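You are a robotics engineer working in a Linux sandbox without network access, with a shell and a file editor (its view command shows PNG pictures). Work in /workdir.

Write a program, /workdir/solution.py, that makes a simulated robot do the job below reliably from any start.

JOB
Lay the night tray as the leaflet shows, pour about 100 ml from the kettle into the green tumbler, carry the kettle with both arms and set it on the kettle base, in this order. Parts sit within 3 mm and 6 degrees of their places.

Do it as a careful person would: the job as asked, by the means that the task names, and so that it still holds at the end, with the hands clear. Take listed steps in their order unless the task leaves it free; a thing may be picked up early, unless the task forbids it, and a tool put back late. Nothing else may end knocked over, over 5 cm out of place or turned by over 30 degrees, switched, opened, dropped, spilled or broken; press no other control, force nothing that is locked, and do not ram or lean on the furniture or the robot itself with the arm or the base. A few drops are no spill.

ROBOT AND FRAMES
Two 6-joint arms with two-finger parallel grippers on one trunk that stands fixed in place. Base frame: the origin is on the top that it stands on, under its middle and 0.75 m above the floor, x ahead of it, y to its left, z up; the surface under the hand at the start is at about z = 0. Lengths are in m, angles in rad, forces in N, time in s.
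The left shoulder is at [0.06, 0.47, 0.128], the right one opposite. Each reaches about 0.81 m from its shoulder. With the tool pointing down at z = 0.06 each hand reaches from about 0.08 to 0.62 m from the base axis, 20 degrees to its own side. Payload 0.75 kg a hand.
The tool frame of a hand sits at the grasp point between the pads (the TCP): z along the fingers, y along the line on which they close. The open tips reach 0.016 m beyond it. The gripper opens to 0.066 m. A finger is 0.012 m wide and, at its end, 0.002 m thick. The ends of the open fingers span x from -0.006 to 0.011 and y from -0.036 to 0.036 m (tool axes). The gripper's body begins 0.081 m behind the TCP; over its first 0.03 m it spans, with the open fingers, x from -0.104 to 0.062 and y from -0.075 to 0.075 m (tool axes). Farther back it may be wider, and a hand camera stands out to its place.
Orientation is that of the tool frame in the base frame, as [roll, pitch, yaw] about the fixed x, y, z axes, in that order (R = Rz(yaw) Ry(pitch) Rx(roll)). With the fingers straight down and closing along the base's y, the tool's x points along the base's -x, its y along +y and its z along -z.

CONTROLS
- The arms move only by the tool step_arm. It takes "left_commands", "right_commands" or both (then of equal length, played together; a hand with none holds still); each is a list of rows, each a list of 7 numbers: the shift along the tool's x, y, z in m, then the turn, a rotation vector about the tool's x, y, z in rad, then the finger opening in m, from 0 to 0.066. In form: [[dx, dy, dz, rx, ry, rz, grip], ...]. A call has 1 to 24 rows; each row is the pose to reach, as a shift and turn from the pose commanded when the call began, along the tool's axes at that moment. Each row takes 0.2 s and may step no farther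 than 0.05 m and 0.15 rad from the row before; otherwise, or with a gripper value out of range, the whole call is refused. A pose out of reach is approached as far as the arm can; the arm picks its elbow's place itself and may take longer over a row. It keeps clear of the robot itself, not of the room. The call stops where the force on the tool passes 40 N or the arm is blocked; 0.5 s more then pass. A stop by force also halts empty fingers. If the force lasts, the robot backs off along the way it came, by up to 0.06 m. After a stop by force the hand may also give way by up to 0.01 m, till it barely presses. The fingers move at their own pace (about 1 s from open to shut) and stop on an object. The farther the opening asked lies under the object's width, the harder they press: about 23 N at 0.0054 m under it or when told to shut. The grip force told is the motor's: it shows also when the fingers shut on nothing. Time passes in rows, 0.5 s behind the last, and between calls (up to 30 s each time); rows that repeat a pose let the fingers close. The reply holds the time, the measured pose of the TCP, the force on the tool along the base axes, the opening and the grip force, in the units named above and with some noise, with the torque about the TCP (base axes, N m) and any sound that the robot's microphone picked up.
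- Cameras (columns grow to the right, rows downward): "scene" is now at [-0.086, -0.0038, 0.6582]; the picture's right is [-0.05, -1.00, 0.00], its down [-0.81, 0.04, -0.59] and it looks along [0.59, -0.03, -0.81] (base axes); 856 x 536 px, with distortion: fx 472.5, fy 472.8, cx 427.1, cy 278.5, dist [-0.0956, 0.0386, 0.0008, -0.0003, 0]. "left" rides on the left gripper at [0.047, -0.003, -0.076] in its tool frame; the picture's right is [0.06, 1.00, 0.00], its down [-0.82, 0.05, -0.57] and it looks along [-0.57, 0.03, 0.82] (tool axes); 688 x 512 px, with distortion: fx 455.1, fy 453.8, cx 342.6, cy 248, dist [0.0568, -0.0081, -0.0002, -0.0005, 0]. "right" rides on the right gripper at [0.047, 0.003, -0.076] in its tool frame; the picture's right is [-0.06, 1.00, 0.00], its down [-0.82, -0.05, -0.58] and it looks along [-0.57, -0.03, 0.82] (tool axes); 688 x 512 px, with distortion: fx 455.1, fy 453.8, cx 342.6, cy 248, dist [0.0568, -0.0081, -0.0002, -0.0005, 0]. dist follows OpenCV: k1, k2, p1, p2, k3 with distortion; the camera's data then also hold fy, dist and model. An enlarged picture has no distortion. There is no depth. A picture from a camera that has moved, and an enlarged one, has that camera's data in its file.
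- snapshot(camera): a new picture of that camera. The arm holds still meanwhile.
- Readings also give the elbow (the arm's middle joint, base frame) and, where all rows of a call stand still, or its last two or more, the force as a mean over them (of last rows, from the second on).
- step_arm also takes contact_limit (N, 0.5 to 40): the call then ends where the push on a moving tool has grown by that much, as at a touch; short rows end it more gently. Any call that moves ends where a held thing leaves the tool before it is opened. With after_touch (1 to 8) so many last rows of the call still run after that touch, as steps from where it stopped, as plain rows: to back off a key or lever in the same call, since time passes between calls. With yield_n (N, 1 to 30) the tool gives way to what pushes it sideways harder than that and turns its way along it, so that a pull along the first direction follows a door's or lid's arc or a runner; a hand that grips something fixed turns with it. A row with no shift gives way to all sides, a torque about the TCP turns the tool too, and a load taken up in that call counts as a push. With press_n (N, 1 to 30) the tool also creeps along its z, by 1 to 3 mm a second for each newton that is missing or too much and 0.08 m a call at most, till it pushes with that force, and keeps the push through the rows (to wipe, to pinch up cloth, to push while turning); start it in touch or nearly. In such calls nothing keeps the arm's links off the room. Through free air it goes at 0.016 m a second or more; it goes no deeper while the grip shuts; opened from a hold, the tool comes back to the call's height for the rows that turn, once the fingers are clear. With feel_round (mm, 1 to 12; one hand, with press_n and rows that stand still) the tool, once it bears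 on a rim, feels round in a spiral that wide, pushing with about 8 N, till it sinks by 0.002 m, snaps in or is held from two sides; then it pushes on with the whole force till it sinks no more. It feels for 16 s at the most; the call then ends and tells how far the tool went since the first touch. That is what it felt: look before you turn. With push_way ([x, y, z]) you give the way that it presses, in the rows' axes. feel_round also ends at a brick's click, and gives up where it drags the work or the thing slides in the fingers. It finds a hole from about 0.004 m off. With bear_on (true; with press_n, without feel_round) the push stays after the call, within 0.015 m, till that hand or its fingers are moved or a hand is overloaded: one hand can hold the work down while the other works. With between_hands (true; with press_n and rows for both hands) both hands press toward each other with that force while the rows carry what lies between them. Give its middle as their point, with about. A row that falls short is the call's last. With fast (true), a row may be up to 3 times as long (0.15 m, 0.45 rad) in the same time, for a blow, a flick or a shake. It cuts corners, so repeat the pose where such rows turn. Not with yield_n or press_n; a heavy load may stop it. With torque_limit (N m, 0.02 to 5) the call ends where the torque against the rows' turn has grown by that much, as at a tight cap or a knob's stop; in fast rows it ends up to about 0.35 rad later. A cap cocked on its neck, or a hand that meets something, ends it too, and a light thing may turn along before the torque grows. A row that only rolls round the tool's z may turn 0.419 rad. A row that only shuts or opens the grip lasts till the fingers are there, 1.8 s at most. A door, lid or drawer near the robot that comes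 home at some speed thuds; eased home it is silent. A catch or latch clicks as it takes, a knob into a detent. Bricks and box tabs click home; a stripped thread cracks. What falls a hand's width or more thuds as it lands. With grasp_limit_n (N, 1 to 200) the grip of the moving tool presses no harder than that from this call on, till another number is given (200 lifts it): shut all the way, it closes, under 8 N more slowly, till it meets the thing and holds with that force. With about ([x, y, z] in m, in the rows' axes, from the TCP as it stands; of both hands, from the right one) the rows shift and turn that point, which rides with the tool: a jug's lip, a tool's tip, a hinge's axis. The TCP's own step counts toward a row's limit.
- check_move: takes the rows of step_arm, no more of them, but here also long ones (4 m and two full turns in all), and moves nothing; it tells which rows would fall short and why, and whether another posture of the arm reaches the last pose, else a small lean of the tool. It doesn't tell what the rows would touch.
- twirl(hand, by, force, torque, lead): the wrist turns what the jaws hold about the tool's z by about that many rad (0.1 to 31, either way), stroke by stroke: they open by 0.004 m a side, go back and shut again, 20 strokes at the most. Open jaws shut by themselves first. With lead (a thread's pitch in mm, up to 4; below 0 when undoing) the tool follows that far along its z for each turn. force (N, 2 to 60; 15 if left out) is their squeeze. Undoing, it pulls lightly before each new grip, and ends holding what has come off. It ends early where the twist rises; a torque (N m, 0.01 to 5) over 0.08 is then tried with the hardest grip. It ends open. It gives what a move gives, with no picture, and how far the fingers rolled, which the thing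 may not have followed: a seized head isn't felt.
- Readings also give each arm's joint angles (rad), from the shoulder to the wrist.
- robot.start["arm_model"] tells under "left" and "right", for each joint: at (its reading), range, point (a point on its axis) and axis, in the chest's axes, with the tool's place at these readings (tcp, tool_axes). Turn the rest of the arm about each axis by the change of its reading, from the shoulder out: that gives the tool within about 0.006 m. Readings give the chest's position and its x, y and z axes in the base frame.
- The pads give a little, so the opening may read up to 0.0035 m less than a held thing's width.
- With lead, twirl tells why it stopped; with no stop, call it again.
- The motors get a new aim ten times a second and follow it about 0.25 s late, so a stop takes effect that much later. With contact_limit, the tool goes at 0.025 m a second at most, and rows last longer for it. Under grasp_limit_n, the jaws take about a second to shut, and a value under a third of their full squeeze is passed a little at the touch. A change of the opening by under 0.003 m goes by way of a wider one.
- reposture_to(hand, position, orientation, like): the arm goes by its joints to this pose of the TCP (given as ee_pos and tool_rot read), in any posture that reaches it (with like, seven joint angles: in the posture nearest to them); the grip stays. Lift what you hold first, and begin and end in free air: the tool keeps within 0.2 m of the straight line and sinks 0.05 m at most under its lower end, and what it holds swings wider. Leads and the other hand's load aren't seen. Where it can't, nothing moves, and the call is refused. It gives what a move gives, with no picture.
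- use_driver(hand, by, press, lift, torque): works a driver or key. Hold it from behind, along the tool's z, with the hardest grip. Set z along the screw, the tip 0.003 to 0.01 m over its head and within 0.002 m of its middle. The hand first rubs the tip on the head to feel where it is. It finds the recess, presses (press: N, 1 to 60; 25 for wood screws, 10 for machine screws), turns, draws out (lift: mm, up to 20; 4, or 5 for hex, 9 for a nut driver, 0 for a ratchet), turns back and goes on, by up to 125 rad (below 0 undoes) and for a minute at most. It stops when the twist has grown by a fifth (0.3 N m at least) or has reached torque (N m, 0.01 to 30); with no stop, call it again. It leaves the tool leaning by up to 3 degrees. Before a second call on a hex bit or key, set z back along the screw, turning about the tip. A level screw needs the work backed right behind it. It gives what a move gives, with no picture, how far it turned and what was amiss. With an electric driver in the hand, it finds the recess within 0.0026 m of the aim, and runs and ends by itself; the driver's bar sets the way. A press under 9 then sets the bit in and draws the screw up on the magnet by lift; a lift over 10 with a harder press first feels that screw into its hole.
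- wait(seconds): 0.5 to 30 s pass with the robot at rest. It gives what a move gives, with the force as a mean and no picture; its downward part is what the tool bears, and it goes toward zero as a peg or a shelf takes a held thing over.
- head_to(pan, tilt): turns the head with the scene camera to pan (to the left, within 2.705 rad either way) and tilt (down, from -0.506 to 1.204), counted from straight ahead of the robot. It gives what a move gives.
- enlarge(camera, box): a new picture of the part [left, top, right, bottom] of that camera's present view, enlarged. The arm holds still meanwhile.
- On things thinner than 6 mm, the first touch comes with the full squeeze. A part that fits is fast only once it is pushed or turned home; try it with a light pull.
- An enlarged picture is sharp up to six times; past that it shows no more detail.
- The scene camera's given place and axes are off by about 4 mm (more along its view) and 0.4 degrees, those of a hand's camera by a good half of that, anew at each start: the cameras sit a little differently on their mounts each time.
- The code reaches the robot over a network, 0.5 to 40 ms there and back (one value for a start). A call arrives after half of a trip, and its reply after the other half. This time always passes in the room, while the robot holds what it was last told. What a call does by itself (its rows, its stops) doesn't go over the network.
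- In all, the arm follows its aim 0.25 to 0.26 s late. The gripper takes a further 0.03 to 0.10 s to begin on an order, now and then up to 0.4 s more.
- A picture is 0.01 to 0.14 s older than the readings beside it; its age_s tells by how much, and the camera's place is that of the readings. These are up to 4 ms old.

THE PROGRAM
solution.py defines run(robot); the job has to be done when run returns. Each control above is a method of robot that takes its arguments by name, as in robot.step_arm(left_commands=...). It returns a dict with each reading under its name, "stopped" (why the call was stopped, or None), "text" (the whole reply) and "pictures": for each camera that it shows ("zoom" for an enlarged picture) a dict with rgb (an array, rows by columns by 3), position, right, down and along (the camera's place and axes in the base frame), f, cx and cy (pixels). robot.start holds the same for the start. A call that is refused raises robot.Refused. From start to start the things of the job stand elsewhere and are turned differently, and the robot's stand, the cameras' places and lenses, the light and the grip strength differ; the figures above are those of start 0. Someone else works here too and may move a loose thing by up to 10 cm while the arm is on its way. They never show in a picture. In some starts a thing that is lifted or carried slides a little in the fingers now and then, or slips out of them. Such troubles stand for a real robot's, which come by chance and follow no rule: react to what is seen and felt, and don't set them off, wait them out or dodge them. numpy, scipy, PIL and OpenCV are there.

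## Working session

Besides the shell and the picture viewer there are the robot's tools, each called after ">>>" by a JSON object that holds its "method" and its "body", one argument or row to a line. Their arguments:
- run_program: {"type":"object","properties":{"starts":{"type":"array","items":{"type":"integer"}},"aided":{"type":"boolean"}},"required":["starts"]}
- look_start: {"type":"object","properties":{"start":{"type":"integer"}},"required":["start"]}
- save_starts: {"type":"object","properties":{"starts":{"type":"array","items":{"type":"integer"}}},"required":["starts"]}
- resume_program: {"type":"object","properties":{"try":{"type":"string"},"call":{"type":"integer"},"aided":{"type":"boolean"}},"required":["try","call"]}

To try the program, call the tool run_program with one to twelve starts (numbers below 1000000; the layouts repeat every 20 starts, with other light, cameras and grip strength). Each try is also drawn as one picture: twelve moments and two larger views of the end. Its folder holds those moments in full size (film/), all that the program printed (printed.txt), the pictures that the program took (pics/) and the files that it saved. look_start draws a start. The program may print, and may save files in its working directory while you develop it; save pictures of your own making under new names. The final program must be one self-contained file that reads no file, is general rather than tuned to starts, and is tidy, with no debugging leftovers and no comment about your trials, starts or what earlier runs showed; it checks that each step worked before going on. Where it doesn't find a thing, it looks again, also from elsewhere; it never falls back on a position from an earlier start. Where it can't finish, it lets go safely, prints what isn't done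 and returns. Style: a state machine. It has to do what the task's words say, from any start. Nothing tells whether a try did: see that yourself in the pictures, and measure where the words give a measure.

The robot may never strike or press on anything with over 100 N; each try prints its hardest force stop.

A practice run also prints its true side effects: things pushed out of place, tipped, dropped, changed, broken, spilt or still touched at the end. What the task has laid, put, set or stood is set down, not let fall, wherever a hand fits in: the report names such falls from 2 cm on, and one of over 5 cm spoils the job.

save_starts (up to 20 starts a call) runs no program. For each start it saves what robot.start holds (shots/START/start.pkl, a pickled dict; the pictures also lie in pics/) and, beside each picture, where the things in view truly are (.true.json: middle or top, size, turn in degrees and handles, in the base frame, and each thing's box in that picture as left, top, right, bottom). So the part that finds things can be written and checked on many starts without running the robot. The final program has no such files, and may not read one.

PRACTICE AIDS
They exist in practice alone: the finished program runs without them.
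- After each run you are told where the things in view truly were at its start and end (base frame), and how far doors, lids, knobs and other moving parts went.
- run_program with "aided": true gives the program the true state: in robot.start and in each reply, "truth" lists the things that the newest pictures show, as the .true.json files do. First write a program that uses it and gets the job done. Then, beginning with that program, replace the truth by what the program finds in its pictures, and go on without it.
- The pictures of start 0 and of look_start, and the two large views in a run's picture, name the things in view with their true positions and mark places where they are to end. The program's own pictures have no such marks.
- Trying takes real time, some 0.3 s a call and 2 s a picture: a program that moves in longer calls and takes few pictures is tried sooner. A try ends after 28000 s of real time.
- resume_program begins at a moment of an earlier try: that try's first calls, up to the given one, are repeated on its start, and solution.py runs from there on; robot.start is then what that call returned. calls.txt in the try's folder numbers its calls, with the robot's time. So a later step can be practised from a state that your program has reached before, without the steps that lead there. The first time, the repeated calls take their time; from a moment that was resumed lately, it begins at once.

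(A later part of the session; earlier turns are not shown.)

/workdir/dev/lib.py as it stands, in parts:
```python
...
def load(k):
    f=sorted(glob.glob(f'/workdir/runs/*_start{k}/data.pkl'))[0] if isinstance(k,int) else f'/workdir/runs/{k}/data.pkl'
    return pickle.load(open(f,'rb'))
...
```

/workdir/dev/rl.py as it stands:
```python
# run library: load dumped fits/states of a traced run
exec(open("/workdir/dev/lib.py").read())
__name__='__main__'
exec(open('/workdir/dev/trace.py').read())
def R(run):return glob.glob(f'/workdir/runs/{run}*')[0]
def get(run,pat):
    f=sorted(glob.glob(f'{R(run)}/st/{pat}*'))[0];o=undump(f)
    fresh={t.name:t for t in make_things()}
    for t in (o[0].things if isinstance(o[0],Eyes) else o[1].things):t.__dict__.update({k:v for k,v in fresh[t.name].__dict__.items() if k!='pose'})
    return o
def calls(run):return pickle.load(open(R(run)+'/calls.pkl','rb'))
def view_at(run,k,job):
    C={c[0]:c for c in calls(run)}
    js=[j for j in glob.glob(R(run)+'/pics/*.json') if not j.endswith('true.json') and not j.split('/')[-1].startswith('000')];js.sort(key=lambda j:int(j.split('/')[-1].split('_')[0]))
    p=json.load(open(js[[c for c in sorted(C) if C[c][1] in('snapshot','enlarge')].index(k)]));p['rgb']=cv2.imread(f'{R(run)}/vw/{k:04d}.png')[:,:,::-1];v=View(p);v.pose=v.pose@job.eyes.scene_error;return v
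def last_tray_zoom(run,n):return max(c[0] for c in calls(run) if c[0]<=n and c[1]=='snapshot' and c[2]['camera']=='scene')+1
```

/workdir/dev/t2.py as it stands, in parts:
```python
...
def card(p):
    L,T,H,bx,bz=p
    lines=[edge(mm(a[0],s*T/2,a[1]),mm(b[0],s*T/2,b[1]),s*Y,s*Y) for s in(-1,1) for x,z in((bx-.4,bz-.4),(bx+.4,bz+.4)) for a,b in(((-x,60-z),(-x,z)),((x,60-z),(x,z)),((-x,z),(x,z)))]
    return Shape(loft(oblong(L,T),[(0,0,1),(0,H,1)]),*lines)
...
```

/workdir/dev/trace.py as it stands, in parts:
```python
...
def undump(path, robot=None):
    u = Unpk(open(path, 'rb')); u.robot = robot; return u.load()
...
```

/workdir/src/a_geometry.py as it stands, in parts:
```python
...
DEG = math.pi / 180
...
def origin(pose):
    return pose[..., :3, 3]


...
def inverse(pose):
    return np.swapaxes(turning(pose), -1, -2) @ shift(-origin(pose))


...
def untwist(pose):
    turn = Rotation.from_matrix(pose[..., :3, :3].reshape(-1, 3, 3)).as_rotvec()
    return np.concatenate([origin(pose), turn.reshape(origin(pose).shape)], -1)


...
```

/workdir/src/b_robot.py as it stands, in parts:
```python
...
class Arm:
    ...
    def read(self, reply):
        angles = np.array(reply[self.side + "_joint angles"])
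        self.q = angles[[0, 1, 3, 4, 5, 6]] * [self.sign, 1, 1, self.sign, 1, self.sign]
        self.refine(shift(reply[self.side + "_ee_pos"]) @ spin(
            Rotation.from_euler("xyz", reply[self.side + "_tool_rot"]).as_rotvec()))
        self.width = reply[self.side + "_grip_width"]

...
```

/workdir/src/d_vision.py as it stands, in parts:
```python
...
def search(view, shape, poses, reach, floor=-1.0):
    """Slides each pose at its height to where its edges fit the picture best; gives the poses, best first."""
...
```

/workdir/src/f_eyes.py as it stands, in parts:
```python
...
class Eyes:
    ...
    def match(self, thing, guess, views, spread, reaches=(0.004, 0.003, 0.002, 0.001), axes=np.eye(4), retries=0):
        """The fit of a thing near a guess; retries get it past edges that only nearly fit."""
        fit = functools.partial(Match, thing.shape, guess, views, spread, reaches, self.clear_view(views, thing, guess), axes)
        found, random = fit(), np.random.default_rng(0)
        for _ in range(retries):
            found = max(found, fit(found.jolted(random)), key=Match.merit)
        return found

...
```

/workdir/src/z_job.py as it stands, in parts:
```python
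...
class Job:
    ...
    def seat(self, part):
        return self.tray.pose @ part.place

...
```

```bash
cd /workdir; cat dev/trace.py; ls runs/021_start89/st | head -80
```

```text
# ======== development wrapper (not part of the final program)
import pickle, time, traceback, os, io, sys
np.set_printoptions(precision=1, suppress=True, linewidth=200)
RESUME = None
class Proxy:
    def __init__(s, robot): s.robot, s.n, s.start, s.Refused, s.clock, s.truth, s.calls = robot, 0, robot.start, robot.Refused, 0, None, []
    def __getattr__(s, name):
        def call(**kw):
            s.n += 1
            if time.time() - TR['t0'] > TR.get('cap', 80 * 60): raise RuntimeError('watchdog')
            try: r = getattr(s.robot, name)(**kw)
            except s.robot.Refused as e:
                note(f'   REFUSED {name} {e}'); raise
            s.clock = r.get('clock', s.clock); s.truth = r.get('truth', s.truth)
            s.calls.append((s.n, name, kw, {k: v for k, v in r.items() if k != 'pictures'},
                            {a.side: dict(aim=a.aim.copy(), trim=a.trim.copy(), way=a.way.copy(), load=a.load.copy(), told=a.told.copy()) for a in TR['job'].rig.arms} if 'job' in TR else None))
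            if r.get('stopped'): note(f"   STOP {r['stopped']}")
            if r.get('sound') or 'thud' in r.get('text', ''): note('   SOUND ' + str(r.get('sound') or r['text'][-200:]))
            return r
        return call
TR = {}
def note(*a):
    with open('trace.txt', 'a') as f: print(f"{TR['px'].n:4d}", *a, file=f)
class Pk(pickle.Pickler):
    def persistent_id(s, o):
        if isinstance(o, Proxy): return ('robot',)
        if isinstance(o, type) and globals().get(o.__name__) is o and o.__module__ == Job.__module__: return ('class', o.__name__)
        if isinstance(o, Shape): return ('class', next(k for k, v in globals().items() if v is o))
        if isinstance(o, View):
            return ('view', o.file, {k: v for k, v in o.__dict__.items() if k not in ('rgb', 'blurs', 'hidden', 'robot')}, np.packbits(o.hidden), np.packbits(o.robot))
        if isinstance(o, dict) and 'pictures' in o: return ('dict', {k: v for k, v in o.items() if k != 'pictures'})
class Unpk(pickle.Unpickler):
    robot = None
    def persistent_load(s, p):
        if p[0] == 'robot': return s.robot
        if p[0] == 'class': return globals()[p[1]]
        if p[0] == 'dict': return p[1]
        v = View.__new__(View); v.__dict__.update(p[2]); v.blurs = {}
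        v.rgb = cv2.imread(p[1])[:, :, ::-1].astype(np.float32); h, w = v.rgb.shape[:2]
        v.hidden, v.robot = (np.unpackbits(m)[:h * w].reshape(h, w).copy() for m in p[3:])
        return v
def dump(o, name):
    os.makedirs('st', exist_ok=True)
    with open(f'st/{name}.pkl', 'wb') as f: Pk(f).dump(o)
def undump(path, robot=None):
    u = Unpk(open(path, 'rb')); u.robot = robot; return u.load()
def overlay(tag, thing, found, views):
    os.makedirs('ov', exist_ok=True); ims = []
    for k, view in enumerate(views):
        im = np.clip(view.rgb[:, :, ::-1] * min(2.5, 130 / view.rgb.mean()), 0, 255).astype(np.uint8).copy()
        im[view.hidden > 0] = im[view.hidden > 0] * 0.75 + np.uint8([40, 0, 40])
        for u in view.outline(thing.shape, shift(found.state[6 + 3 * k:9 + 3 * k]) @ found.pose)[1]:
            if abs(u).max() < 1e4: cv2.circle(im, (int(u[0] * 16), int(u[1] * 16)), 20, (0, 255, 0), -1, cv2.LINE_AA, 4)
        ims.append(im[:512])
    im = np.hstack(ims); cv2.putText(im, f"{TR['px'].n} {tag} {thing.name} q{found.quality:.2f}", (4, 26), 0, .9, (0, 255, 255), 2)
    cv2.imwrite(f"ov/{TR['px'].n:04d}_{tag}_{thing.name.split()[-1]}.jpg", im)
def off(a, b):
    w = untwist(inverse(a) @ b); return f'{w[:3] * 1e3}mm {w[3:] / DEG}deg'
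def install():
    look = Eyes.look
    def look2(s, arm=None, box=None):
        v = look(s, arm, box)
        os.makedirs('vw', exist_ok=True); v.file = os.path.abspath(f"vw/{TR['px'].n:04d}.png")
        cv2.imwrite(v.file, v.rgb[:, :, ::-1].astype(np.uint8), [cv2.IMWRITE_PNG_COMPRESSION, 1]); v.truth = TR['px'].truth; return v
    Eyes.look = look2
    depth = [0]
    def spy(name, get):
        f = getattr(Eyes, name)
        def g(s, thing, *a, **k):
            before = thing.pose; top = not depth[0]
            if top and name != 'confirm': dump((s, thing, a, k), f"f{TR['px'].n:04d}_{name}_{thing.name.split()[-1]}")
            depth[0] += 1
            try: m = f(s, thing, *a, **k)
            finally: depth[0] -= 1
            if name == 'match': TR['q'] = m.quality
            if top and name == 'confirm':
                if not m and before is not None: note(f'   not confirmed: {thing.name} q{TR["q"]:.2f}')
            elif top:
                note(f"   {name} {thing.name} q{m.quality:.2f} w{m.worth:.2f} seen{m.seen * 1e3:.0f}", off(before, m.pose) if before is not None else (placed(m.pose, thing.shape.middle) * 1e3, f'lean{lean(m.pose) / DEG:.0f}'))
                overlay(name[6:] or name, thing, m, m.views)
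            return m
        setattr(Eyes, name, g)
    for name in ('match', 'match_near', 'measure', 'match_from_afar', 'match_before_hand', 'match_held', 'confirm', 'match_seated', 'match_resting'):
        if name == 'match_near':
            def quiet(s, *a, f=Eyes.match_near, **k):
                depth[0] += 1
                try: return f(s, *a, **k)
                finally: depth[0] -= 1
            Eyes.match_near = quiet
        else: spy(name, None)
    settle = Rig.settle
    def settle2(s, arm, tool, *a, **k):
        n = TR['px'].n; r = settle(s, arm, tool, *a, **k); note(f"   settle {TR['px'].n - n} calls", (origin(arm.tool()) - origin(tool)) * 1e3, untwist(arm.tool() @ inverse(tool))[3:] / DEG); return r
    Rig.settle = settle2
    grip = Rig.set_grip
    def grip2(s, arms, *a, **k):
        r = grip(s, arms, *a, **k); note('   grip', a, [f"{x.width * 1e3:.1f} {s.reply[x.side + '_gripper_force']}N" for x in arms]); return r
    Rig.set_grip = grip2
    cmove = Carrier.move
    def cmove2(s, stage, *a, **k):
        n = TR['px'].n; r = cmove(s, stage, *a, **k); rep = s.rig.reply
        tr = [(o['centre'], o['yaw'], o['tilt']) for o in TR['px'].truth or [] if o['name'] == 'kettle']
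        note(f"   carry {stage:.1f} felt{lean(s.felt()) / DEG:.1f} t{rep['clock']:.1f} miss", (s.misses() * 1e3).ravel().round(0), 'off', (s.offsets * 1e3).ravel().round(0), 'w', [round(x.width * 1e3, 1) for x in s.rig.arms],
             'F', np.r_[rep['left_contact_force'], rep['right_contact_force']].round(0), tr or ''); return r
    Carrier.move = cmove2
    flow, level, blue = Gauge.shows_flow, Gauge.level, Gauge.blueness
    def flow2(a, b):
        c = np.abs(a - b)[np.isfinite(a - b)]; r = flow(a, b)
        note(f"   flow {r} seen{c.size / a.size:.2f} q25 {np.quantile(c, .25):.4f} n", [int((c > t).sum()) for t in (.04, .06, .08, .12)]); return r
    def level2(s, b):
        r = level(s, b); note(f"   level {r * 1e3:.0f} {millilitres(r):.0f}ml t{TR['px'].clock:.1f}"); return r
    def blue2(s):
        b = blue(s); os.makedirs('bl', exist_ok=True); np.save(f"bl/{TR['px'].n:04d}.npy", b.astype(np.float16)); return b
    Gauge.shows_flow, Gauge.level, Gauge.blueness = staticmethod(flow2), level2, blue2
    plan = plan_pour
    def plan2(*a):
        r = plan(*a); note(f'   pour turn{r[0].turn / DEG:.0f}', [(g[:3, 3] * 1e3, g[:3, 2] * 10, round(p, 2)) for g, p in r[1:]]); return r
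    globals()['plan_pour'] = plan2
    move = Planner.move
    def move2(s, part, *a, **k):
        m = move(s, part, *a, **k)
        note(f'   plan {part.name}', m and f"{m.arm.side} cost{m.cost:.1f} final{int(m.is_final)} lean{180 - lean(m.start @ m.grasp) / DEG:.0f}>{180 - lean(m.goal @ m.grasp) / DEG:.0f} h{m.grasp[2, 3] * 1e3:.0f} roll{untwist(m.roll)[3] / DEG:.0f} from{origin(m.start) * 1e3} to{origin(m.goal) * 1e3}"); return m
    Planner.move = move2
    for state in State:
        if state is State.DONE: continue
        def wrapped(s, f=getattr(Job, state.name.lower()), state=state):
            px = TR['px']; dump((state.name, s), f's{px.n:04d}_{state.name.lower()}')
            note(f"{state.name} {s.part.name if s.part else ''} clock{px.clock:.0f} real{time.time() - TR['t0']:.0f} cpu{time.process_time():.0f}")
            try: return f(s)
            except Trouble as e:
                note('   TROUBLE', e); raise
        setattr(Job, state.name.lower(), wrapped)
def run(robot):
    TR.update(px=Proxy(robot), t0=time.time()); install(); px = TR['px']
    try:
        if RESUME:
            name, job = undump(RESUME, px); px.n = int(os.path.basename(RESUME)[1:5]); job.state = State[name]
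            if 'patch' in globals(): patch(job)
        else: job = Job(px)
        TR['job'] = job
        job.run()
    except Exception:
        note(traceback.format_exc()); print(traceback.format_exc()[-700:])
    finally:
        pickle.dump(px.calls, open('calls.pkl', 'wb')); note(f"END clock{px.clock:.0f} real{time.time() - TR['t0']:.0f} cpu{time.process_time():.0f}")
f0005_measure_tray.pkl
f0006_match_tray.pkl
f0009_measure_leaflet.pkl
f0010_measure_board.pkl
f0011_measure_kettle.pkl
f0012_measure_holder.pkl
f0014_measure_tin.pkl
f0015_measure_jar.pkl
f0016_measure_tumbler.pkl
f0019_match_from_afar_tray.pkl
f0023_match_from_afar_tray.pkl
f0026_match_from_afar_tray.pkl
f0030_match_from_afar_tray.pkl
f0034_match_from_afar_tray.pkl
f0038_match_from_afar_tray.pkl
f0046_match_from_afar_tray.pkl
f0050_match_from_afar_tray.pkl
f0053_match_from_afar_tray.pkl
f0059_match_from_afar_tray.pkl
f0064_match_from_afar_tray.pkl
f0068_match_from_afar_tray.pkl
f0077_match_before_hand_holder.pkl
f0080_match_resting_holder.pkl
f0085_match_held_holder.pkl
f0091_match_held_holder.pkl
f0091_match_tray.pkl
f0100_match_held_holder.pkl
f0100_match_tray.pkl
f0107_match_seated_holder.pkl
f0111_match_before_hand_card.pkl
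f0114_match_resting_card.pkl
f0119_match_held_card.pkl
f0124_match_held_card.pkl
f0124_match_tray.pkl
f0137_match_seated_card.pkl
f0137_match_seated_holder.pkl
f0142_match_before_hand_tin.pkl
f0147_match_resting_tin.pkl
f0152_match_held_tin.pkl
f0157_match_held_tin.pkl
f0157_match_tray.pkl
f0166_match_held_tin.pkl
f0166_match_tray.pkl
f0172_match_seated_card.pkl
f0172_match_seated_holder.pkl
f0172_match_seated_tin.pkl
f0175_match_before_hand_jar.pkl
f0178_match_resting_jar.pkl
f0183_match_held_jar.pkl
f0188_match_held_jar.pkl
f0188_match_tray.pkl
f0195_match_held_jar.pkl
f0195_match_tray.pkl
f0201_match_seated_card.pkl
f0201_match_seated_holder.pkl
f0201_match_seated_jar.pkl
f0201_match_seated_tin.pkl
f0204_match_before_hand_tumbler.pkl
f0207_match_resting_tumbler.pkl
f0212_match_held_tumbler.pkl
f0218_match_held_tumbler.pkl
f0218_match_tray.pkl
f0225_match_held_tumbler.pkl
f0225_match_tray.pkl
f0231_match_seated_card.pkl
f0231_match_seated_holder.pkl
f0231_match_seated_jar.pkl
f0231_match_seated_tin.pkl
f0231_match_seated_tumbler.pkl
f0232_match_kettle.pkl
f0238_match_kettle.pkl
f0247_match_kettle.pkl
f0256_match_kettle.pkl
f0269_match_kettle.pkl
f0395_match_kettle.pkl
f0404_match_kettle.pkl
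f0408_match_kettle.pkl
f0416_match_kettle.pkl
f0425_match_seated_card.pkl
f0425_match_seated_holder.pkl
```

```bash
cd /workdir; for r in runs/021_*; do echo $r $(ls $r/st | grep '^s' | sed 's/^s[0-9]*_//; s/.pkl//' | tr '\n' ' ' | sed 's/choose reach grasp lift carry align/CRGLCA/g'); done
```

```text
runs/021_start71 begin look calibrate look calibrate look CRGLCA insert release look choose reach grasp lift carry hand_over lift carry align slot release look choose reach grasp nudge release look CRGLCA insert release look CRGLCA insert release look CRGLCA insert release look CRGLCA insert release look choose reach_kettle grasp_kettle bring_kettle tilt fill measure return_kettle set_down let_go look choose reach_kettle grasp_kettle return_kettle set_down let_go look choose
runs/021_start77 begin look calibrate look calibrate look CRGLCA insert release look CRGLCA insert release look CRGLCA slot release look CRGLCA insert release look CRGLCA insert release look CRGLCA insert release look CRGLCA insert release look choose reach_kettle grasp_kettle bring_kettle tilt fill measure return_kettle set_down let_go look choose
runs/021_start81 begin look calibrate look calibrate look CRGLCA insert release look CRGLCA slot release look CRGLCA insert release look CRGLCA insert release look CRGLCA insert release look CRGLCA insert release look choose reach_kettle grasp_kettle bring_kettle tilt fill measure return_kettle set_down let_go look choose reach_kettle grasp_kettle return_kettle set_down let_go look choose
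runs/021_start85 begin look calibrate look calibrate look CRGLCA insert release look CRGLCA slot release look choose reach look CRGLCA insert release look CRGLCA insert release look CRGLCA insert release look choose reach_kettle grasp_kettle bring_kettle tilt fill measure return_kettle set_down let_go look choose
runs/021_start86 begin look calibrate look calibrate look CRGLCA insert release look CRGLCA slot release look CRGLCA insert release look CRGLCA insert release look CRGLCA insert release look choose reach_kettle grasp_kettle bring_kettle tilt fill measure return_kettle set_down let_go look choose
runs/021_start88 begin look calibrate look calibrate look CRGLCA insert release look CRGLCA slot release look CRGLCA insert release look choose reach look CRGLCA insert release look CRGLCA insert release look CRGLCA insert release look CRGLCA insert release look choose reach_kettle grasp_kettle bring_kettle tilt fill measure return_kettle set_down let_go look choose reach_kettle grasp_kettle return_kettle set_down let_go look choose
runs/021_start89 begin look calibrate look calibrate look CRGLCA insert release look CRGLCA slot release look CRGLCA insert release look CRGLCA insert release look CRGLCA insert release look choose reach_kettle grasp_kettle bring_kettle tilt fill measure return_kettle set_down let_go look choose
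runs/021_start90 begin look calibrate look calibrate look CRGLCA insert release look CRGLCA slot release look CRGLCA insert release look CRGLCA insert release look CRGLCA insert release look choose reach_kettle grasp_kettle bring_kettle tilt fill measure return_kettle set_down let_go look choose reach_kettle grasp_kettle return_kettle set_down let_go look choose
runs/021_start92 begin look calibrate look calibrate look CRGLCA insert release look CRGLCA slot release look CRGLCA insert release look CRGLCA insert release look CRGLCA insert release look choose reach_kettle grasp_kettle bring_kettle tilt fill measure return_kettle recover steady_kettle return_kettle set_down let_go look choose
runs/021_start93 begin look calibrate look calibrate look CRGLCA insert release look CRGLCA slot release look CRGLCA insert release look CRGLCA insert release look CRGLCA insert release look CRGLCA insert release look choose reach_kettle grasp_kettle bring_kettle tilt fill measure return_kettle set_down let_go look choose reach_kettle grasp_kettle return_kettle set_down let_go look choose
runs/021_start95 begin look calibrate look calibrate look CRGLCA insert release look CRGLCA slot release look CRGLCA insert release look CRGLCA insert release look CRGLCA insert release look choose reach_kettle grasp_kettle bring_kettle tilt fill measure return_kettle set_down let_go look choose
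runs/021_start98 begin look calibrate look calibrate look CRGLCA insert release look CRGLCA slot release look CRGLCA insert release look CRGLCA insert release look CRGLCA insert release look choose reach_kettle grasp_kettle bring_kettle tilt fill measure tilt fill measure return_kettle set_down let_go look choose
```

```bash
cd /workdir; for r in 021_start81 021_start93 021_start92; do echo == $r; awk '/SET_DOWN/{p=1} /CHOOSE/{p=0} p' runs/$r/trace.txt | cut -c1-200; done | head -120
```

```text
== 021_start81
 410 SET_DOWN tumbler clock575 real2845 cpu67
 411    carry -3.0 felt1.8 t576.0 miss [ 1.  2. -2.  0.  1. -1.] off [10. 15. -5. -4.  5. 11.] w [36.3, 32.0] F [ 1. -6.  1.  6.  0. -4.] [([0.48, 0.206, 0.124], -93.0, 1)]
 414    match kettle q0.48 w0.00 seen1195 [ 5.5  2.6 -2. ]mm [ 0.5 -1.7 -1.3]deg
 415    carry -3.0 felt1.0 t577.2 miss [-0. -0.  1. -0. -0.  1.] off [10. 15. -4. -4.  4. 11.] w [36.3, 32.0] F [-14.   7.  -6.  -2.  -8.  -4.] [([0.48, 0.21, 0.122], -92.0, 1)]
 418    match kettle q0.50 w0.00 seen1257 [ 0.3 -3.4  1.2]mm [-0.5 -0.6  1.5]deg
 419    carry -3.0 felt0.9 t578.4 miss [-0. -1.  2. -1. -1.  2.] off [10. 15. -3. -5.  4. 12.] w [36.3, 32.0] F [ 0. -3. -3. 14.  6. -7.] [([0.482, 0.21, 0.12], -93.0, 0)]
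 422    match kettle q0.48 w0.00 seen1224 [-1.5  0.9 -1.9]mm [ 0.1 -0.  -0.4]deg
 423    carry -3.0 felt1.5 t579.4 miss [ 0. -0.  2. -1. -1.  3.] off [10. 15. -2. -5.  3. 14.] w [36.3, 32.0] F [-14.   8.  -8.  13.   7.  -9.] [([0.481, 0.209, 0.121], -93.0, 1)]
 426    match kettle q0.46 w0.00 seen1215 [ 1.8 -0.1 -2.6]mm [-0.6 -1.  -0.9]deg
 427    carry -6.0 felt0.9 t580.5 miss [ 0.  1. -4. -0.  0. -4.] off [10. 15. -4. -5.  3. 12.] w [36.3, 32.0] F [ 1. -2.  0.  3. -4. -6.] [([0.48, 0.208, 0.122], -93.0, 0)]
 428    carry -8.5 felt0.5 t581.4 miss [ 0.  1. -2.  0.  1. -2.] off [11. 15. -5. -5.  4. 11.] w [36.6, 32.0] F [ 3. -6.  2.  6.  0. -5.] [([0.48, 0.207, 0.114], -93.0, 1)]
 429    carry -10.5 felt0.1 t582.1 miss [ 1.  0. -3.  1.  1. -4.] off [11. 15. -5. -5.  4. 11.] w [36.6, 32.0] F [ 4. -7.  3.  5. -1. -3.] [([0.479, 0.208, 0.109], -93.0, 1)]
 430    carry -12.0 felt0.8 t582.8 miss [ 1.  1. -6. -0.  1. -6.] off [11. 15. -5. -5.  4. 11.] w [36.3, 32.0] F [  2. -12.   6.   2.  -3.  -0.] [([0.479, 0.207, 0.109], -93.0, 1)]
 431    carry -12.5 felt0.9 t583.5 miss [ 1.  1. -7. -0.  1. -7.] off [11. 15. -5. -5.  4. 11.] w [36.3, 31.7] F [  0. -12.   4.   3.   2.   0.] [([0.479, 0.208, 0.109], -93.0, 1)]
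 434    match kettle q0.46 w0.00 seen1197 [ 1.4 -0.2 -0.7]mm [ 0.5 -0.2  0.2]deg
 434 LET_GO tumbler clock584 real2899 cpu69
 436    grip (0.066,) ['66.0 0.1N', '65.8 0.0N']
 438 LOOK tumbler clock591 real2911 cpu69
 444    match_seated card holder q0.73 w0.00 seen80 [-0.3 -0.3 -0.1]mm [ 0.1 -0.1  0. ]deg
 444    match_seated card q0.64 w0.00 seen423 [ 1.2 -0.2  0. ]mm [-2.4  0.1  0. ]deg
 444    match_seated tin q0.63 w0.00 seen178 [-0.1 -0.8 -0.5]mm [-0.2 -0.4  0.4]deg
 444    match_seated honey jar q0.66 w0.00 seen341 [-0.2 -0.4 -0.3]mm [ 0.3 -0.2 -0. ]deg
 444    match_seated tumbler q0.76 w0.00 seen432 [-0.3  0.3  0.7]mm [-0.4 -0.2  0. ]deg
 444    not confirmed: kettle q0.57
 445    not confirmed: kettle q0.24
 446    measure kettle q0.53 w0.38 seen1154 (array([486. , 219. , 114.2]), 'lean0')
 477 SET_DOWN tumbler clock641 real3023 cpu76
 478    carry -3.0 felt0.9 t642.3 miss [ 0. -0.  0.  1. -0.  0.] off [ 2.  3.  2.  5. -2.  4.] w [36.6, 33.4] F [11. -1. -2.  0. -3. -1.] [([0.479, 0.208, 0.13], -93.0, 1)]
 481    match kettle q0.46 w0.00 seen1316 [-0.2 -0.4  0.7]mm [0.7 0.2 0.5]deg
 482    carry -6.0 felt0.7 t643.4 miss [-0. -0. -2.  0.  0. -2.] off [ 2.  3.  1.  5. -2.  3.] w [36.6, 33.4] F [ 2.  4. -3.  1. -5. -0.] [([0.48, 0.208, 0.124], -93.0, 1)]
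 483    carry -8.5 felt0.7 t644.1 miss [-1. -0. -2. -1.  0. -2.] off [ 2.  3.  0.  5. -2.  2.] w [36.6, 33.4] F [10. -1. -2.  1. -4. -0.] [([0.481, 0.208, 0.118], -93.0, 1)]
 484    carry -10.5 felt0.7 t644.8 miss [-0. -0. -0. -0.  0. -0.] off [ 2.  3.  0.  5. -2.  2.] w [36.6, 33.4] F [ 9. -4. -3. -1. -2. -1.] [([0.48, 0.208, 0.111], -93.0, 0)]
 485    carry -12.0 felt0.7 t645.5 miss [-0. -1. -1.  0. -0. -2.] off [ 2.  3.  0.  5. -2.  2.] w [36.8, 33.4] F [ 7. -4. -4. -0. -0.  1.] [([0.48, 0.208, 0.108], -93.0, 0)]
 486    carry -12.5 felt0.6 t646.3 miss [-0. -1. -2.  0. -0. -3.] off [ 2.  3.  0.  5. -2.  2.] w [36.6, 33.4] F [ 9. -7.  4. -0.  2.  1.] [([0.48, 0.209, 0.108], -93.0, 0)]
 489    match kettle q0.47 w0.00 seen1304 [-0.2 -1.8  1.2]mm [-0.  -0.1  0. ]deg
 489 LET_GO tumbler clock646 real3043 cpu77
 491    grip (0.066,) ['65.5 0.0N', '66.0 0.1N']
 493 LOOK tumbler clock653 real3052 cpu77
 498    match_seated card holder q0.73 w0.00 seen80 [-0.3 -0.3 -0.1]mm [ 0.1 -0.1  0. ]deg
 498    match_seated card q0.64 w0.00 seen423 [ 1.2 -0.2  0. ]mm [-2.4  0.   0. ]deg
 498    match_seated tin q0.63 w0.00 seen178 [-0.1 -0.8 -0.5]mm [-0.2 -0.4  0.3]deg
 498    match_seated honey jar q0.67 w0.00 seen341 [-0.2 -0.4 -0.3]mm [ 0.3 -0.2 -0. ]deg
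 498    match_seated tumbler q0.77 w0.00 seen432 [-0.3  0.3  0.7]mm [-0.4 -0.3  0. ]deg
== 021_start93
 414 SET_DOWN tumbler clock583 real2787 cpu60
 415    carry -3.0 felt1.7 t583.5 miss [ 1.  2.  1. -0. -0.  2.] off [ 1.  1.  5.  2. -1. -2.] w [36.4, 31.1] F [11. -3. -5.  1. -3.  1.] [([0.481, 0.156, 0.125], -93.0, 1)]
 418    match kettle q0.53 w0.00 seen972 [ 3.8 -6.8  1.9]mm [0.1 0.5 2. ]deg
 419    carry -3.0 felt1.1 t585.0 miss [ 0.  2. -1. -1.  1. -0.] off [ 1.  2.  5.  1. -1. -2.] w [36.4, 31.1] F [ -5.   9.  -8.  -2. -10.   0.] [([0.488, 0.159, 0.125], -95.0, 1)]
 422    match kettle q0.52 w0.00 seen916 [-0.1  1.   1.7]mm [-0.1  0.7 -0.5]deg
 423    carry -3.0 felt1.6 t586.5 miss [ 0.  0.  2.  1. -0.  2.] off [ 1.  2.  6.  1. -1. -1.] w [36.4, 31.1] F [ 8.  0. -6.  1. -6. -4.] [([0.486, 0.161, 0.122], -95.0, 1)]
 426    match kettle q0.52 w0.00 seen952 [ 0.2 -2.8 -0. ]mm [-0.7  0.3  0.2]deg
 427    carry -3.0 felt1.4 t587.7 miss [0. 0. 1. 0. 0. 1.] off [ 1.  2.  7.  1. -1.  0.] w [36.4, 31.1] F [ 5. -0. -6.  3. -6. -3.] [([0.487, 0.161, 0.123], -95.0, 1)]
 430    match kettle q0.52 w0.00 seen942 [0.4 0.2 1.1]mm [-0.   0.2 -0.2]deg
 431    carry -6.0 felt0.8 t589.0 miss [ 0. -1. -4. -1.  0. -4.] off [ 1.  2.  5.  1. -1. -2.] w [36.4, 31.1] F [  8.  -0.  -6.  -4. -11.   3.] [([0.488, 0.161, 0.12], -95.0, 0)]
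 432    carry -8.5 felt0.8 t589.8 miss [ 1. -0. -1. -1.  0. -1.] off [ 2.  2.  4.  1. -1. -2.] w [36.4, 31.1] F [ 8.  0. -6.  2. -4.  2.] [([0.488, 0.161, 0.111], -95.0, 0)]
 433    carry -10.5 felt0.6 t590.7 miss [ 2.  0. -3.  0.  0. -3.] off [ 2.  2.  4.  1. -1. -2.] w [36.4, 31.1] F [  1.   1. -10.  -1.  -4.   4.] [([0.487, 0.161, 0.108], -95.0, 0)]
 434    carry -12.0 felt0.6 t591.4 miss [ 2. -0. -6.  0.  0. -6.] off [ 2.  2.  4.  1. -1. -2.] w [36.4, 31.1] F [ 5. -3. -1. -1. -5.  7.] [([0.486, 0.161, 0.108], -95.0, 0)]
 435    carry -12.5 felt0.6 t592.1 miss [ 2.  0. -7. -0. -0. -7.] off [ 2.  2.  4.  1. -1. -2.] w [36.4, 31.1] F [ 6. -7.  4. -1. -1.  6.] [([0.486, 0.161, 0.108], -95.0, 0)]
 438    match kettle q0.52 w0.00 seen914 [-0.3 -1.6  0.6]mm [-0.4  0.4  0.4]deg
 438 LET_GO tumbler clock592 real2844 cpu61
 440    grip (0.066,) ['66.0 0.0N', '66.0 0.1N']
 442 LOOK tumbler clock599 real2853 cpu61
 448    match_seated card holder q0.77 w0.00 seen81 [-0.  -0.3 -0.2]mm [ 0.2 -0.  -0. ]deg
 448    match_seated card q0.65 w0.00 seen411 [-1.  -0.2 -0. ]mm [-2.  0.  0.]deg
 448    match_seated tin q0.70 w0.00 seen179 [-0.4 -0.6 -0.2]mm [-0.9 -0.3  0.3]deg
 448    match_seated honey jar q0.71 w0.00 seen343 [ 0.3 -0.2 -0.2]mm [ 0.2  0.  -0. ]deg
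 448    match_seated tumbler q0.78 w0.00 seen430 [0.2 0.4 0.6]mm [-0.4 -0.1 -0. ]deg
 448    not confirmed: kettle q0.59
 449    not confirmed: kettle q0.47
 450    measure kettle q0.51 w0.34 seen1150 (array([484.2, 161.4, 114.5]), 'lean0')
 480 SET_DOWN tumbler clock651 real2968 cpu69
 481    carry -3.0 felt1.4 t652.1 miss [ 1.  1. -1.  0.  0. -1.] off [ 3.  4.  2.  2. -0.  3.] w [37.1, 33.2] F [ 9. -0. -2.  2. -6. -0.] [([0.481, 0.158, 0.128], -93.0, 1)]
 484    match kettle q0.49 w0.00 seen1275 [-0.6  0.  -0. ]mm [-0.2  0.6  0. ]deg
 485    carry -6.0 felt0.9 t653.4 miss [-0.  1.  1. -2.  1.  0.] off [3. 4. 2. 2. 0. 3.] w [37.1, 33.2] F [ 8. -1. -3. -0. -8. -1.] [([0.482, 0.157, 0.119], -93.0, 0)]
 486    carry -8.5 felt1.3 t654.1 miss [-0.  0. -1. -1.  0. -0.] off [2. 4. 2. 2. 0. 3.] w [37.1, 33.2] F [ 8. -1. -4. -2. -9.  1.] [([0.481, 0.157, 0.114], -93.0, 0)]
 487    carry -10.5 felt1.0 t654.9 miss [ 0. -1.  0. -1. -0.  0.] off [2. 4. 2. 2. 0. 3.] w [37.1, 33.2] F [ 8. -4. -2. -3. -8.  1.] [([0.481, 0.158, 0.108], -93.0, 0)]
 488    carry -12.0 felt0.7 t655.7 miss [ 0. -1. -3. -1. -1. -4.] off [2. 4. 2. 2. 0. 3.] w [37.1, 33.2] F [ 7. -5.  0. -0. -4.  3.] [([0.481, 0.159, 0.108], -93.0, 0)]
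 489    carry -12.5 felt0.8 t656.4 miss [ 0. -1. -5. -1. -1. -5.] off [2. 4. 2. 2. 0. 3.] w [37.1, 33.2] F [ 6. -7.  3. -0. -1.  2.] [([0.481, 0.159, 0.108], -93.0, 0)]
 492    match kettle q0.48 w0.00 seen1239 [ 1.1 -1.8  0.4]mm [-0.4  0.1 -0.1]deg
 492 LET_GO tumbler clock656 real2988 cpu70
 494    grip (0.066,) ['66.0 0.0N', '66.0 0.0N']
 496 LOOK tumbler clock664 real2998 cpu70
 502    match_seated card holder q0.77 w0.00 seen81 [-0.  -0.3 -0.2]mm [ 0.2 -0.  -0. ]deg
 502    match_seated card q0.65 w0.00 seen411 [-1.  -0.2 -0. ]mm [-2.   0.   0.1]deg
 502    match_seated tin q0.71 w0.00 seen179 [-0.4 -0.6 -0.2]mm [-0.9 -0.4  0.2]deg
 502    match_seated honey jar q0.72 w0.00 seen346 [ 0.3 -0.2 -0.2]mm [ 0.1  0.1 -0. ]deg
 502    match_seated tumbler q0.77 w0.00 seen430 [0.2 0.4 0.6]mm [-0.4 -0.1  0. ]deg
== 021_start92
 414 SET_DOWN tumbler clock539 real2929 cpu63
 415    carry -3.0 felt1.4 t540.0 miss [-0.  1. -1. -1. -0. -1.] off [ 4.  5.  1. -3.  2.  1.] w [36.9, 29.7] F [-2.  4. -4.  4. -4. -0.] [([0.489, 0.159, 0.12], -92.0, 2)]
 418    match kettle q0.47 w0.00 seen1170 [-0.1  1.1 -1.2]mm [-0.8 -0.2  0.3]deg
 419    carry -3.0 felt1.4 t541.2 miss [-1. -1.  2. -1. -1.  2.] off [ 4.  5.  2. -4.  2.  2.] w [36.9, 29.7] F [ 7. -2. -3.  9.  0. -5.] [([0.487, 0.159, 0.118], -92.0, 1)]
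 422    match kettle q0.46 w0.00 seen1171 [-0.3 -0.3 -0.3]mm [-0.3 -0.   0.6]deg
 423    carry -6.0 felt0.6 t542.5 miss [-0.  0. -2. -2.  1. -2.] off [ 3.  5.  2. -5.  2.  1.] w [36.9, 29.7] F [ 6. -1. -2. 10.  1. -4.] [([0.487, 0.157, 0.114], -92.0, 0)]
 424    carry -8.5 felt0.8 t543.2 miss [ 1.  2. -2. -1.  2. -2.] off [ 4.  5.  1. -5.  3.  0.] w [36.9, 29.7] F [ 6. -2. -1.  5. -6.  0.] [([0.487, 0.156, 0.108], -93.0, 0)]
 425    carry -10.5 felt0.3 t544.0 miss [ 2.  1. -6. -1.  2. -6.] off [ 4.  5.  1. -5.  3.  0.] w [36.9, 29.7] F [  8.  -5.   2.  -2. -11.   5.] [([0.486, 0.156, 0.108], -93.0, 0)]
 426    carry -12.0 felt0.3 t544.7 miss [  2.   1. -10.  -1.   1. -10.] off [ 4.  5.  1. -5.  3.  0.] w [36.9, 29.7] F [  7.  -5.   4.  -2. -12.   9.] [([0.486, 0.157, 0.108], -93.0, 0)]
 427    carry -12.5 felt0.3 t545.4 miss [  1.   1. -11.  -1.   1. -11.] off [ 4.  5.  1. -5.  3.  0.] w [36.9, 29.7] F [  2.  -5.  -0.  -5. -10.   9.] [([0.486, 0.157, 0.108], -93.0, 0)]
 430    match kettle q0.49 w0.00 seen1141 [ 0.2  2.1 -2. ]mm [-0.7  0.4 -0.4]deg
 430 LET_GO tumbler clock545 real2966 cpu64
 432    grip (0.066,) ['65.7 0.0N', '65.7 0.0N']
 434 LOOK tumbler clock552 real2977 cpu64
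 440    match_seated card holder q0.72 w0.00 seen76 [0.1 0.3 0.2]mm [-0.3  0.1 -0.1]deg
 440    match_seated card q0.65 w0.00 seen410 [0.  0.1 0.1]mm [-2.6 -0.   0.1]deg
 440    match_seated tin q0.60 w0.00 seen178 [ 0.1 -0.3 -0.2]mm [-0.2 -0.1  0.4]deg
 440    match_seated honey jar q0.69 w0.00 seen339 [-0.4  0.1 -0. ]mm [ 0.  -0.1  0. ]deg
 440    match_seated tumbler q0.72 w0.00 seen428 [ 0.4  0.1 -0. ]mm [ 0.1  0.  -0. ]deg
```

```bash
cd /workdir; cat > dev/k15.py <<'EOF'
# the head's measure of the card in its slot at each look, beside the truth
exec(open('/workdir/dev/rl.py').read())
for run in sys.argv[1:]:
    out=[]
    for f in sorted(glob.glob(R(run)+'/st/s*_choose.pkl')):
        _,job=undump(f)
        if job.card in job.on_tray:
            w=untwist(inverse(job.seat(job.card))@job.card.pose); out.append(f"{w[0]*1e3:.1f},{w[1]*1e3:.1f}/{w[3]/DEG:.0f}")
    print(run,*out)
EOF
python dev/k15.py $(ls runs | grep ^021)
```

```text
021_start71 4.1,0.5/1 0.2,0.8/4 -0.5,-0.0/4 0.2,0.9/4 0.2,0.9/4 0.1,0.9/4 0.2,1.0/5 0.3,1.0/5
021_start77 -0.0,-0.8/-0 0.1,-0.7/-0 0.0,-0.7/-0 -0.1,-0.4/-2 -0.3,-0.4/-2 -0.3,-0.4/-2
021_start81 1.3,-0.3/-2 1.3,-0.2/-2 1.3,-0.2/-2 1.3,-0.2/-2 1.2,-0.2/-2 1.2,-0.2/-2 1.2,-0.2/-2
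021_start85 0.4,-0.6/-2 0.4,-0.5/-2 0.4,-0.6/-2 -0.3,-0.6/-2 -0.3,-0.6/-2 -0.2,-0.6/-2
021_start86 0.2,-0.2/-2 0.2,-0.2/-2 0.2,-0.2/-2 0.2,-0.2/-2 0.2,-0.2/-2
021_start88 -1.5,-0.2/-3 -1.3,-0.2/-4 -1.5,-0.2/-4 -1.5,-0.1/-3 -1.4,-0.1/-4 -1.4,-0.1/-4 -1.4,0.0/-3 -1.5,0.0/-4 -1.5,0.0/-4
021_start89 1.3,-0.2/-3 1.2,0.4/-3 1.4,-0.2/-3 1.3,-0.3/-4 1.3,-0.2/-4
021_start90 -0.4,0.5/-4 -0.6,0.6/-4 -0.5,0.7/-4 0.4,0.2/-3 0.1,-0.3/-4 0.1,-0.3/-4
021_start92 0.0,0.2/-3 -0.1,0.1/-3 0.0,0.1/-3 0.0,0.1/-3 0.0,0.1/-3
021_start93 -0.8,-0.2/-2 -1.1,-0.2/-2 -1.0,-0.2/-2 -1.0,-0.2/-2 -1.0,-0.2/-2 -1.0,-0.2/-2 -1.0,-0.2/-2
021_start95 -0.6,-0.0/-4 -0.9,-0.1/-4 -0.9,-0.1/-4 -0.8,-0.1/-4 -0.8,-0.1/-4
021_start98 -0.1,-0.3/-2 -0.2,-0.2/-2 -0.3,-0.3/-2 -0.3,-0.3/-2 -0.3,-0.3/-2
```

```bash
cd /workdir; for f in $(grep -l NUDGE runs/*/trace.txt); do echo == $f; grep -E "NUDGE|match_seated card q" $f | cut -c1-110 | head -8; done; python - <<'EOF'
import pickle,glob
for r in sorted(glob.glob('/workdir/runs/021_*')):
    C=pickle.load(open(r+'/calls.pkl','rb'))
    last={}
    for c in C:
        for o in c[3].get('truth',[]): last[o['name']]=o
    print(r[-11:],last['good night card'].get('tilt'),last['card holder'].get('tilt'),last['kettle'].get('tilt'),last['green tumbler'].keys() if r.endswith('71') else '')
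EOF
grep -c "" runs/021*/trace.txt | head -1; grep -h "^ *[0-9]* END" runs/021*/trace.txt
```

```text
== runs/016_start77/trace.txt
 161    match_seated card q0.63 w0.00 seen435 [-1.6 -0.1  0. ]mm [-2.4  0.  -0.1]deg
 195    match_seated card q0.60 w0.00 seen436 [-2. -0.  0.]mm [-2.5  0.1 -0.1]deg
 202 NUDGE card clock336 real750 cpu52
 210    match_seated card q0.61 w0.00 seen434 [ 0.1 -0.2 -0. ]mm [-2.3  0.1 -0.2]deg
 241    match_seated card q0.61 w0.00 seen434 [ 0.1 -0.2 -0. ]mm [-2.3  0.1 -0.2]deg
 272    match_seated card q0.61 w0.00 seen435 [ 0.2 -0.2 -0. ]mm [-2.3  0.1 -0.2]deg
 301    match_seated card q0.61 w0.00 seen435 [ 0.1 -0.3 -0. ]mm [-2.4  0.2 -0.2]deg
== runs/021_start71/trace.txt
 147    match_seated card q0.62 w0.00 seen404 [4.1 0.5 0. ]mm [ 0.5  0.1 -0.1]deg
 154 NUDGE card clock278 real758 cpu38
 162    match_seated card q0.83 w0.00 seen209 [ 0.2  0.8 -0. ]mm [ 3.7  0.1 -0.2]deg
 207    match_seated card q0.68 w0.00 seen136 [-0.5 -0.  -0. ]mm [ 3.8 -0.   0. ]deg
 242    match_seated card q0.83 w0.00 seen208 [0.2 0.9 0. ]mm [ 4.4  0.  -0.2]deg
 270    match_seated card q0.82 w0.00 seen208 [0.2 0.9 0. ]mm [ 4.4  0.  -0.1]deg
 305    match_seated card q0.82 w0.00 seen208 [0.1 0.9 0.1]mm [ 4.5  0.1 -0.1]deg
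 490    match_seated card q0.82 w0.00 seen208 [0.2 1.  0.1]mm [ 4.7  0.  -0.2]deg
021_start71 5 0 0 dict_keys(['name', 'centre', 'size', 'yaw', 'tilt', 'foot_top_z'])
021_start77 0 0 0 
021_start81 0 0 0 
021_start85 0 0 0 
021_start86 0 0 0 
021_start88 0 0 0 
021_start89 0 0 0 
021_start90 5 0 0 
021_start92 0 0 0 
021_start93 0 0 0 
021_start95 0 0 0 
021_start98 0 0 0 
runs/021_start71/trace.txt:399
 545 END clock749 real3016 cpu84
 472 END clock644 real2955 cpu72
 499 END clock665 real3071 cpu78
 438 END clock593 real2969 cpu70
 444 END clock566 real3061 cpu64
 541 END clock711 real3096 cpu81
 426 END clock557 real3008 cpu62
 473 END clock626 real2975 cpu69
 441 END clock568 real3009 cpu65
 503 END clock677 real3018 cpu71
 408 END clock540 real2831 cpu60
 423 END clock545 real2899 cpu57
```

```bash
cd /workdir; awk 'length>120 {print FILENAME":"FNR": "length}' src/*.py; python - <<'EOF'
import ast,re
src=''.join(open(f).read() for f in sorted(__import__('glob').glob('/workdir/src/*.py')))
t=ast.parse(src)
names=set()
for n in ast.walk(t):
    if isinstance(n,(ast.FunctionDef,ast.ClassDef)): names.add(n.name)
    if isinstance(n,ast.Assign):
        for x in n.targets:
            for y in ast.walk(x):
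                if isinstance(y,ast.Name): names.add(y.id)
                if isinstance(y,ast.Attribute): names.add(y.attr)
    if isinstance(n,ast.arg): names.add(n.arg)
for n in sorted(names):
    if len(re.findall(r'\b'+n+r'\b',src))<2 and not re.search(r'\b'+n.upper()+r'\b',src): print('unused',n)
EOF
```

```text
src/c_shapes.py:112: 121
src/d_vision.py:163: 121
src/d_vision.py:192: 124
src/d_vision.py:194: 138
src/e_things.py:127: 130
src/e_things.py:130: 121
src/f_eyes.py:63: 126
src/f_eyes.py:126: 126
src/f_eyes.py:134: 121
src/f_eyes.py:188: 126
src/g_planner.py:36: 122
src/h_calibration.py:19: 121
src/i_kettle.py:71: 121
src/i_kettle.py:116: 123
src/i_kettle.py:119: 124
src/i_kettle.py:186: 123
src/z_job.py:73: 122
src/z_job.py:505: 129
unused wrap
```

```bash
cd /workdir; cat > dev/k16.py <<'EOF'
# the head's measure of the kettle after each let_go against its first place
exec(open('/workdir/dev/rl.py').read())
for run in sys.argv[1:]:
    fs=sorted(glob.glob(R(run)+'/st/*.pkl'),key=lambda f:f.split('/')[-1][1:5])
    chooses=[int(f.split('/')[-1][1:5]) for f in fs if f.endswith('_choose.pkl')]
    out=[];first=None
    for f in fs:
        n=int(f.split('/')[-1][1:5])
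        if f.endswith('match_kettle.pkl') and any(0<n-c<4 for c in chooses):
            eyes,thing,a,k=undump(f)
            if len(a[1])!=1: continue
            m=eyes.match(thing,*a,**k); p=origin(m.pose)*1e3
            first=p if first is None else first
            out.append(f"{n}: {(p-first).round(1)} q{m.quality:.2f}")
    print(run,*out)
EOF
python dev/k16.py $(ls runs | grep ^021)
```

```text
021_start71 306: [0. 0. 0.] q0.52 491: [ 3.8  4.1 -0.3] q0.50 545: [1.  2.4 0. ] q0.51
021_start77 283: [0. 0. 0.] q0.50 472: [0.5 0.8 0.1] q0.51
021_start81 253: [0. 0. 0.] q0.52 447: [ 0.6  5.3 -0.2] q0.53 499: [-1.8 -0.2  0.1] q0.55
021_start85 236: [0. 0. 0.] q0.48 438: [-0.5  2.4  0.3] q0.47
021_start86 236: [0. 0. 0.] q0.53 444: [-1.3  0.3  0.2] q0.54
021_start88 300: [0. 0. 0.] q0.54 490: [ 3.7  3.8 -0.1] q0.52 541: [2.2 1.1 0.1] q0.52
021_start89 232: [0. 0. 0.] q0.52 426: [ 0.8 -0.   0.3] q0.51
021_start90 223: [0. 0. 0.] q0.50 404: [ 3.1  4.7 -0.2] q0.49 473: [ 1.6  2.  -0.3] q0.49
021_start92 229: [0. 0. 0.] q0.50 441: [ 4.2 -1.6  0. ] q0.49
021_start93 255: [0. 0. 0.] q0.52 451: [ 4.2  2.8 -0.1] q0.51 503: [-0.8  0.3  0. ] q0.52
021_start95 224: [0. 0. 0.] q0.51 408: [ 1.5  0.6 -0. ] q0.50
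021_start98 224: [0. 0. 0.] q0.53 423: [-0.9 -1.9  0.3] q0.55
```

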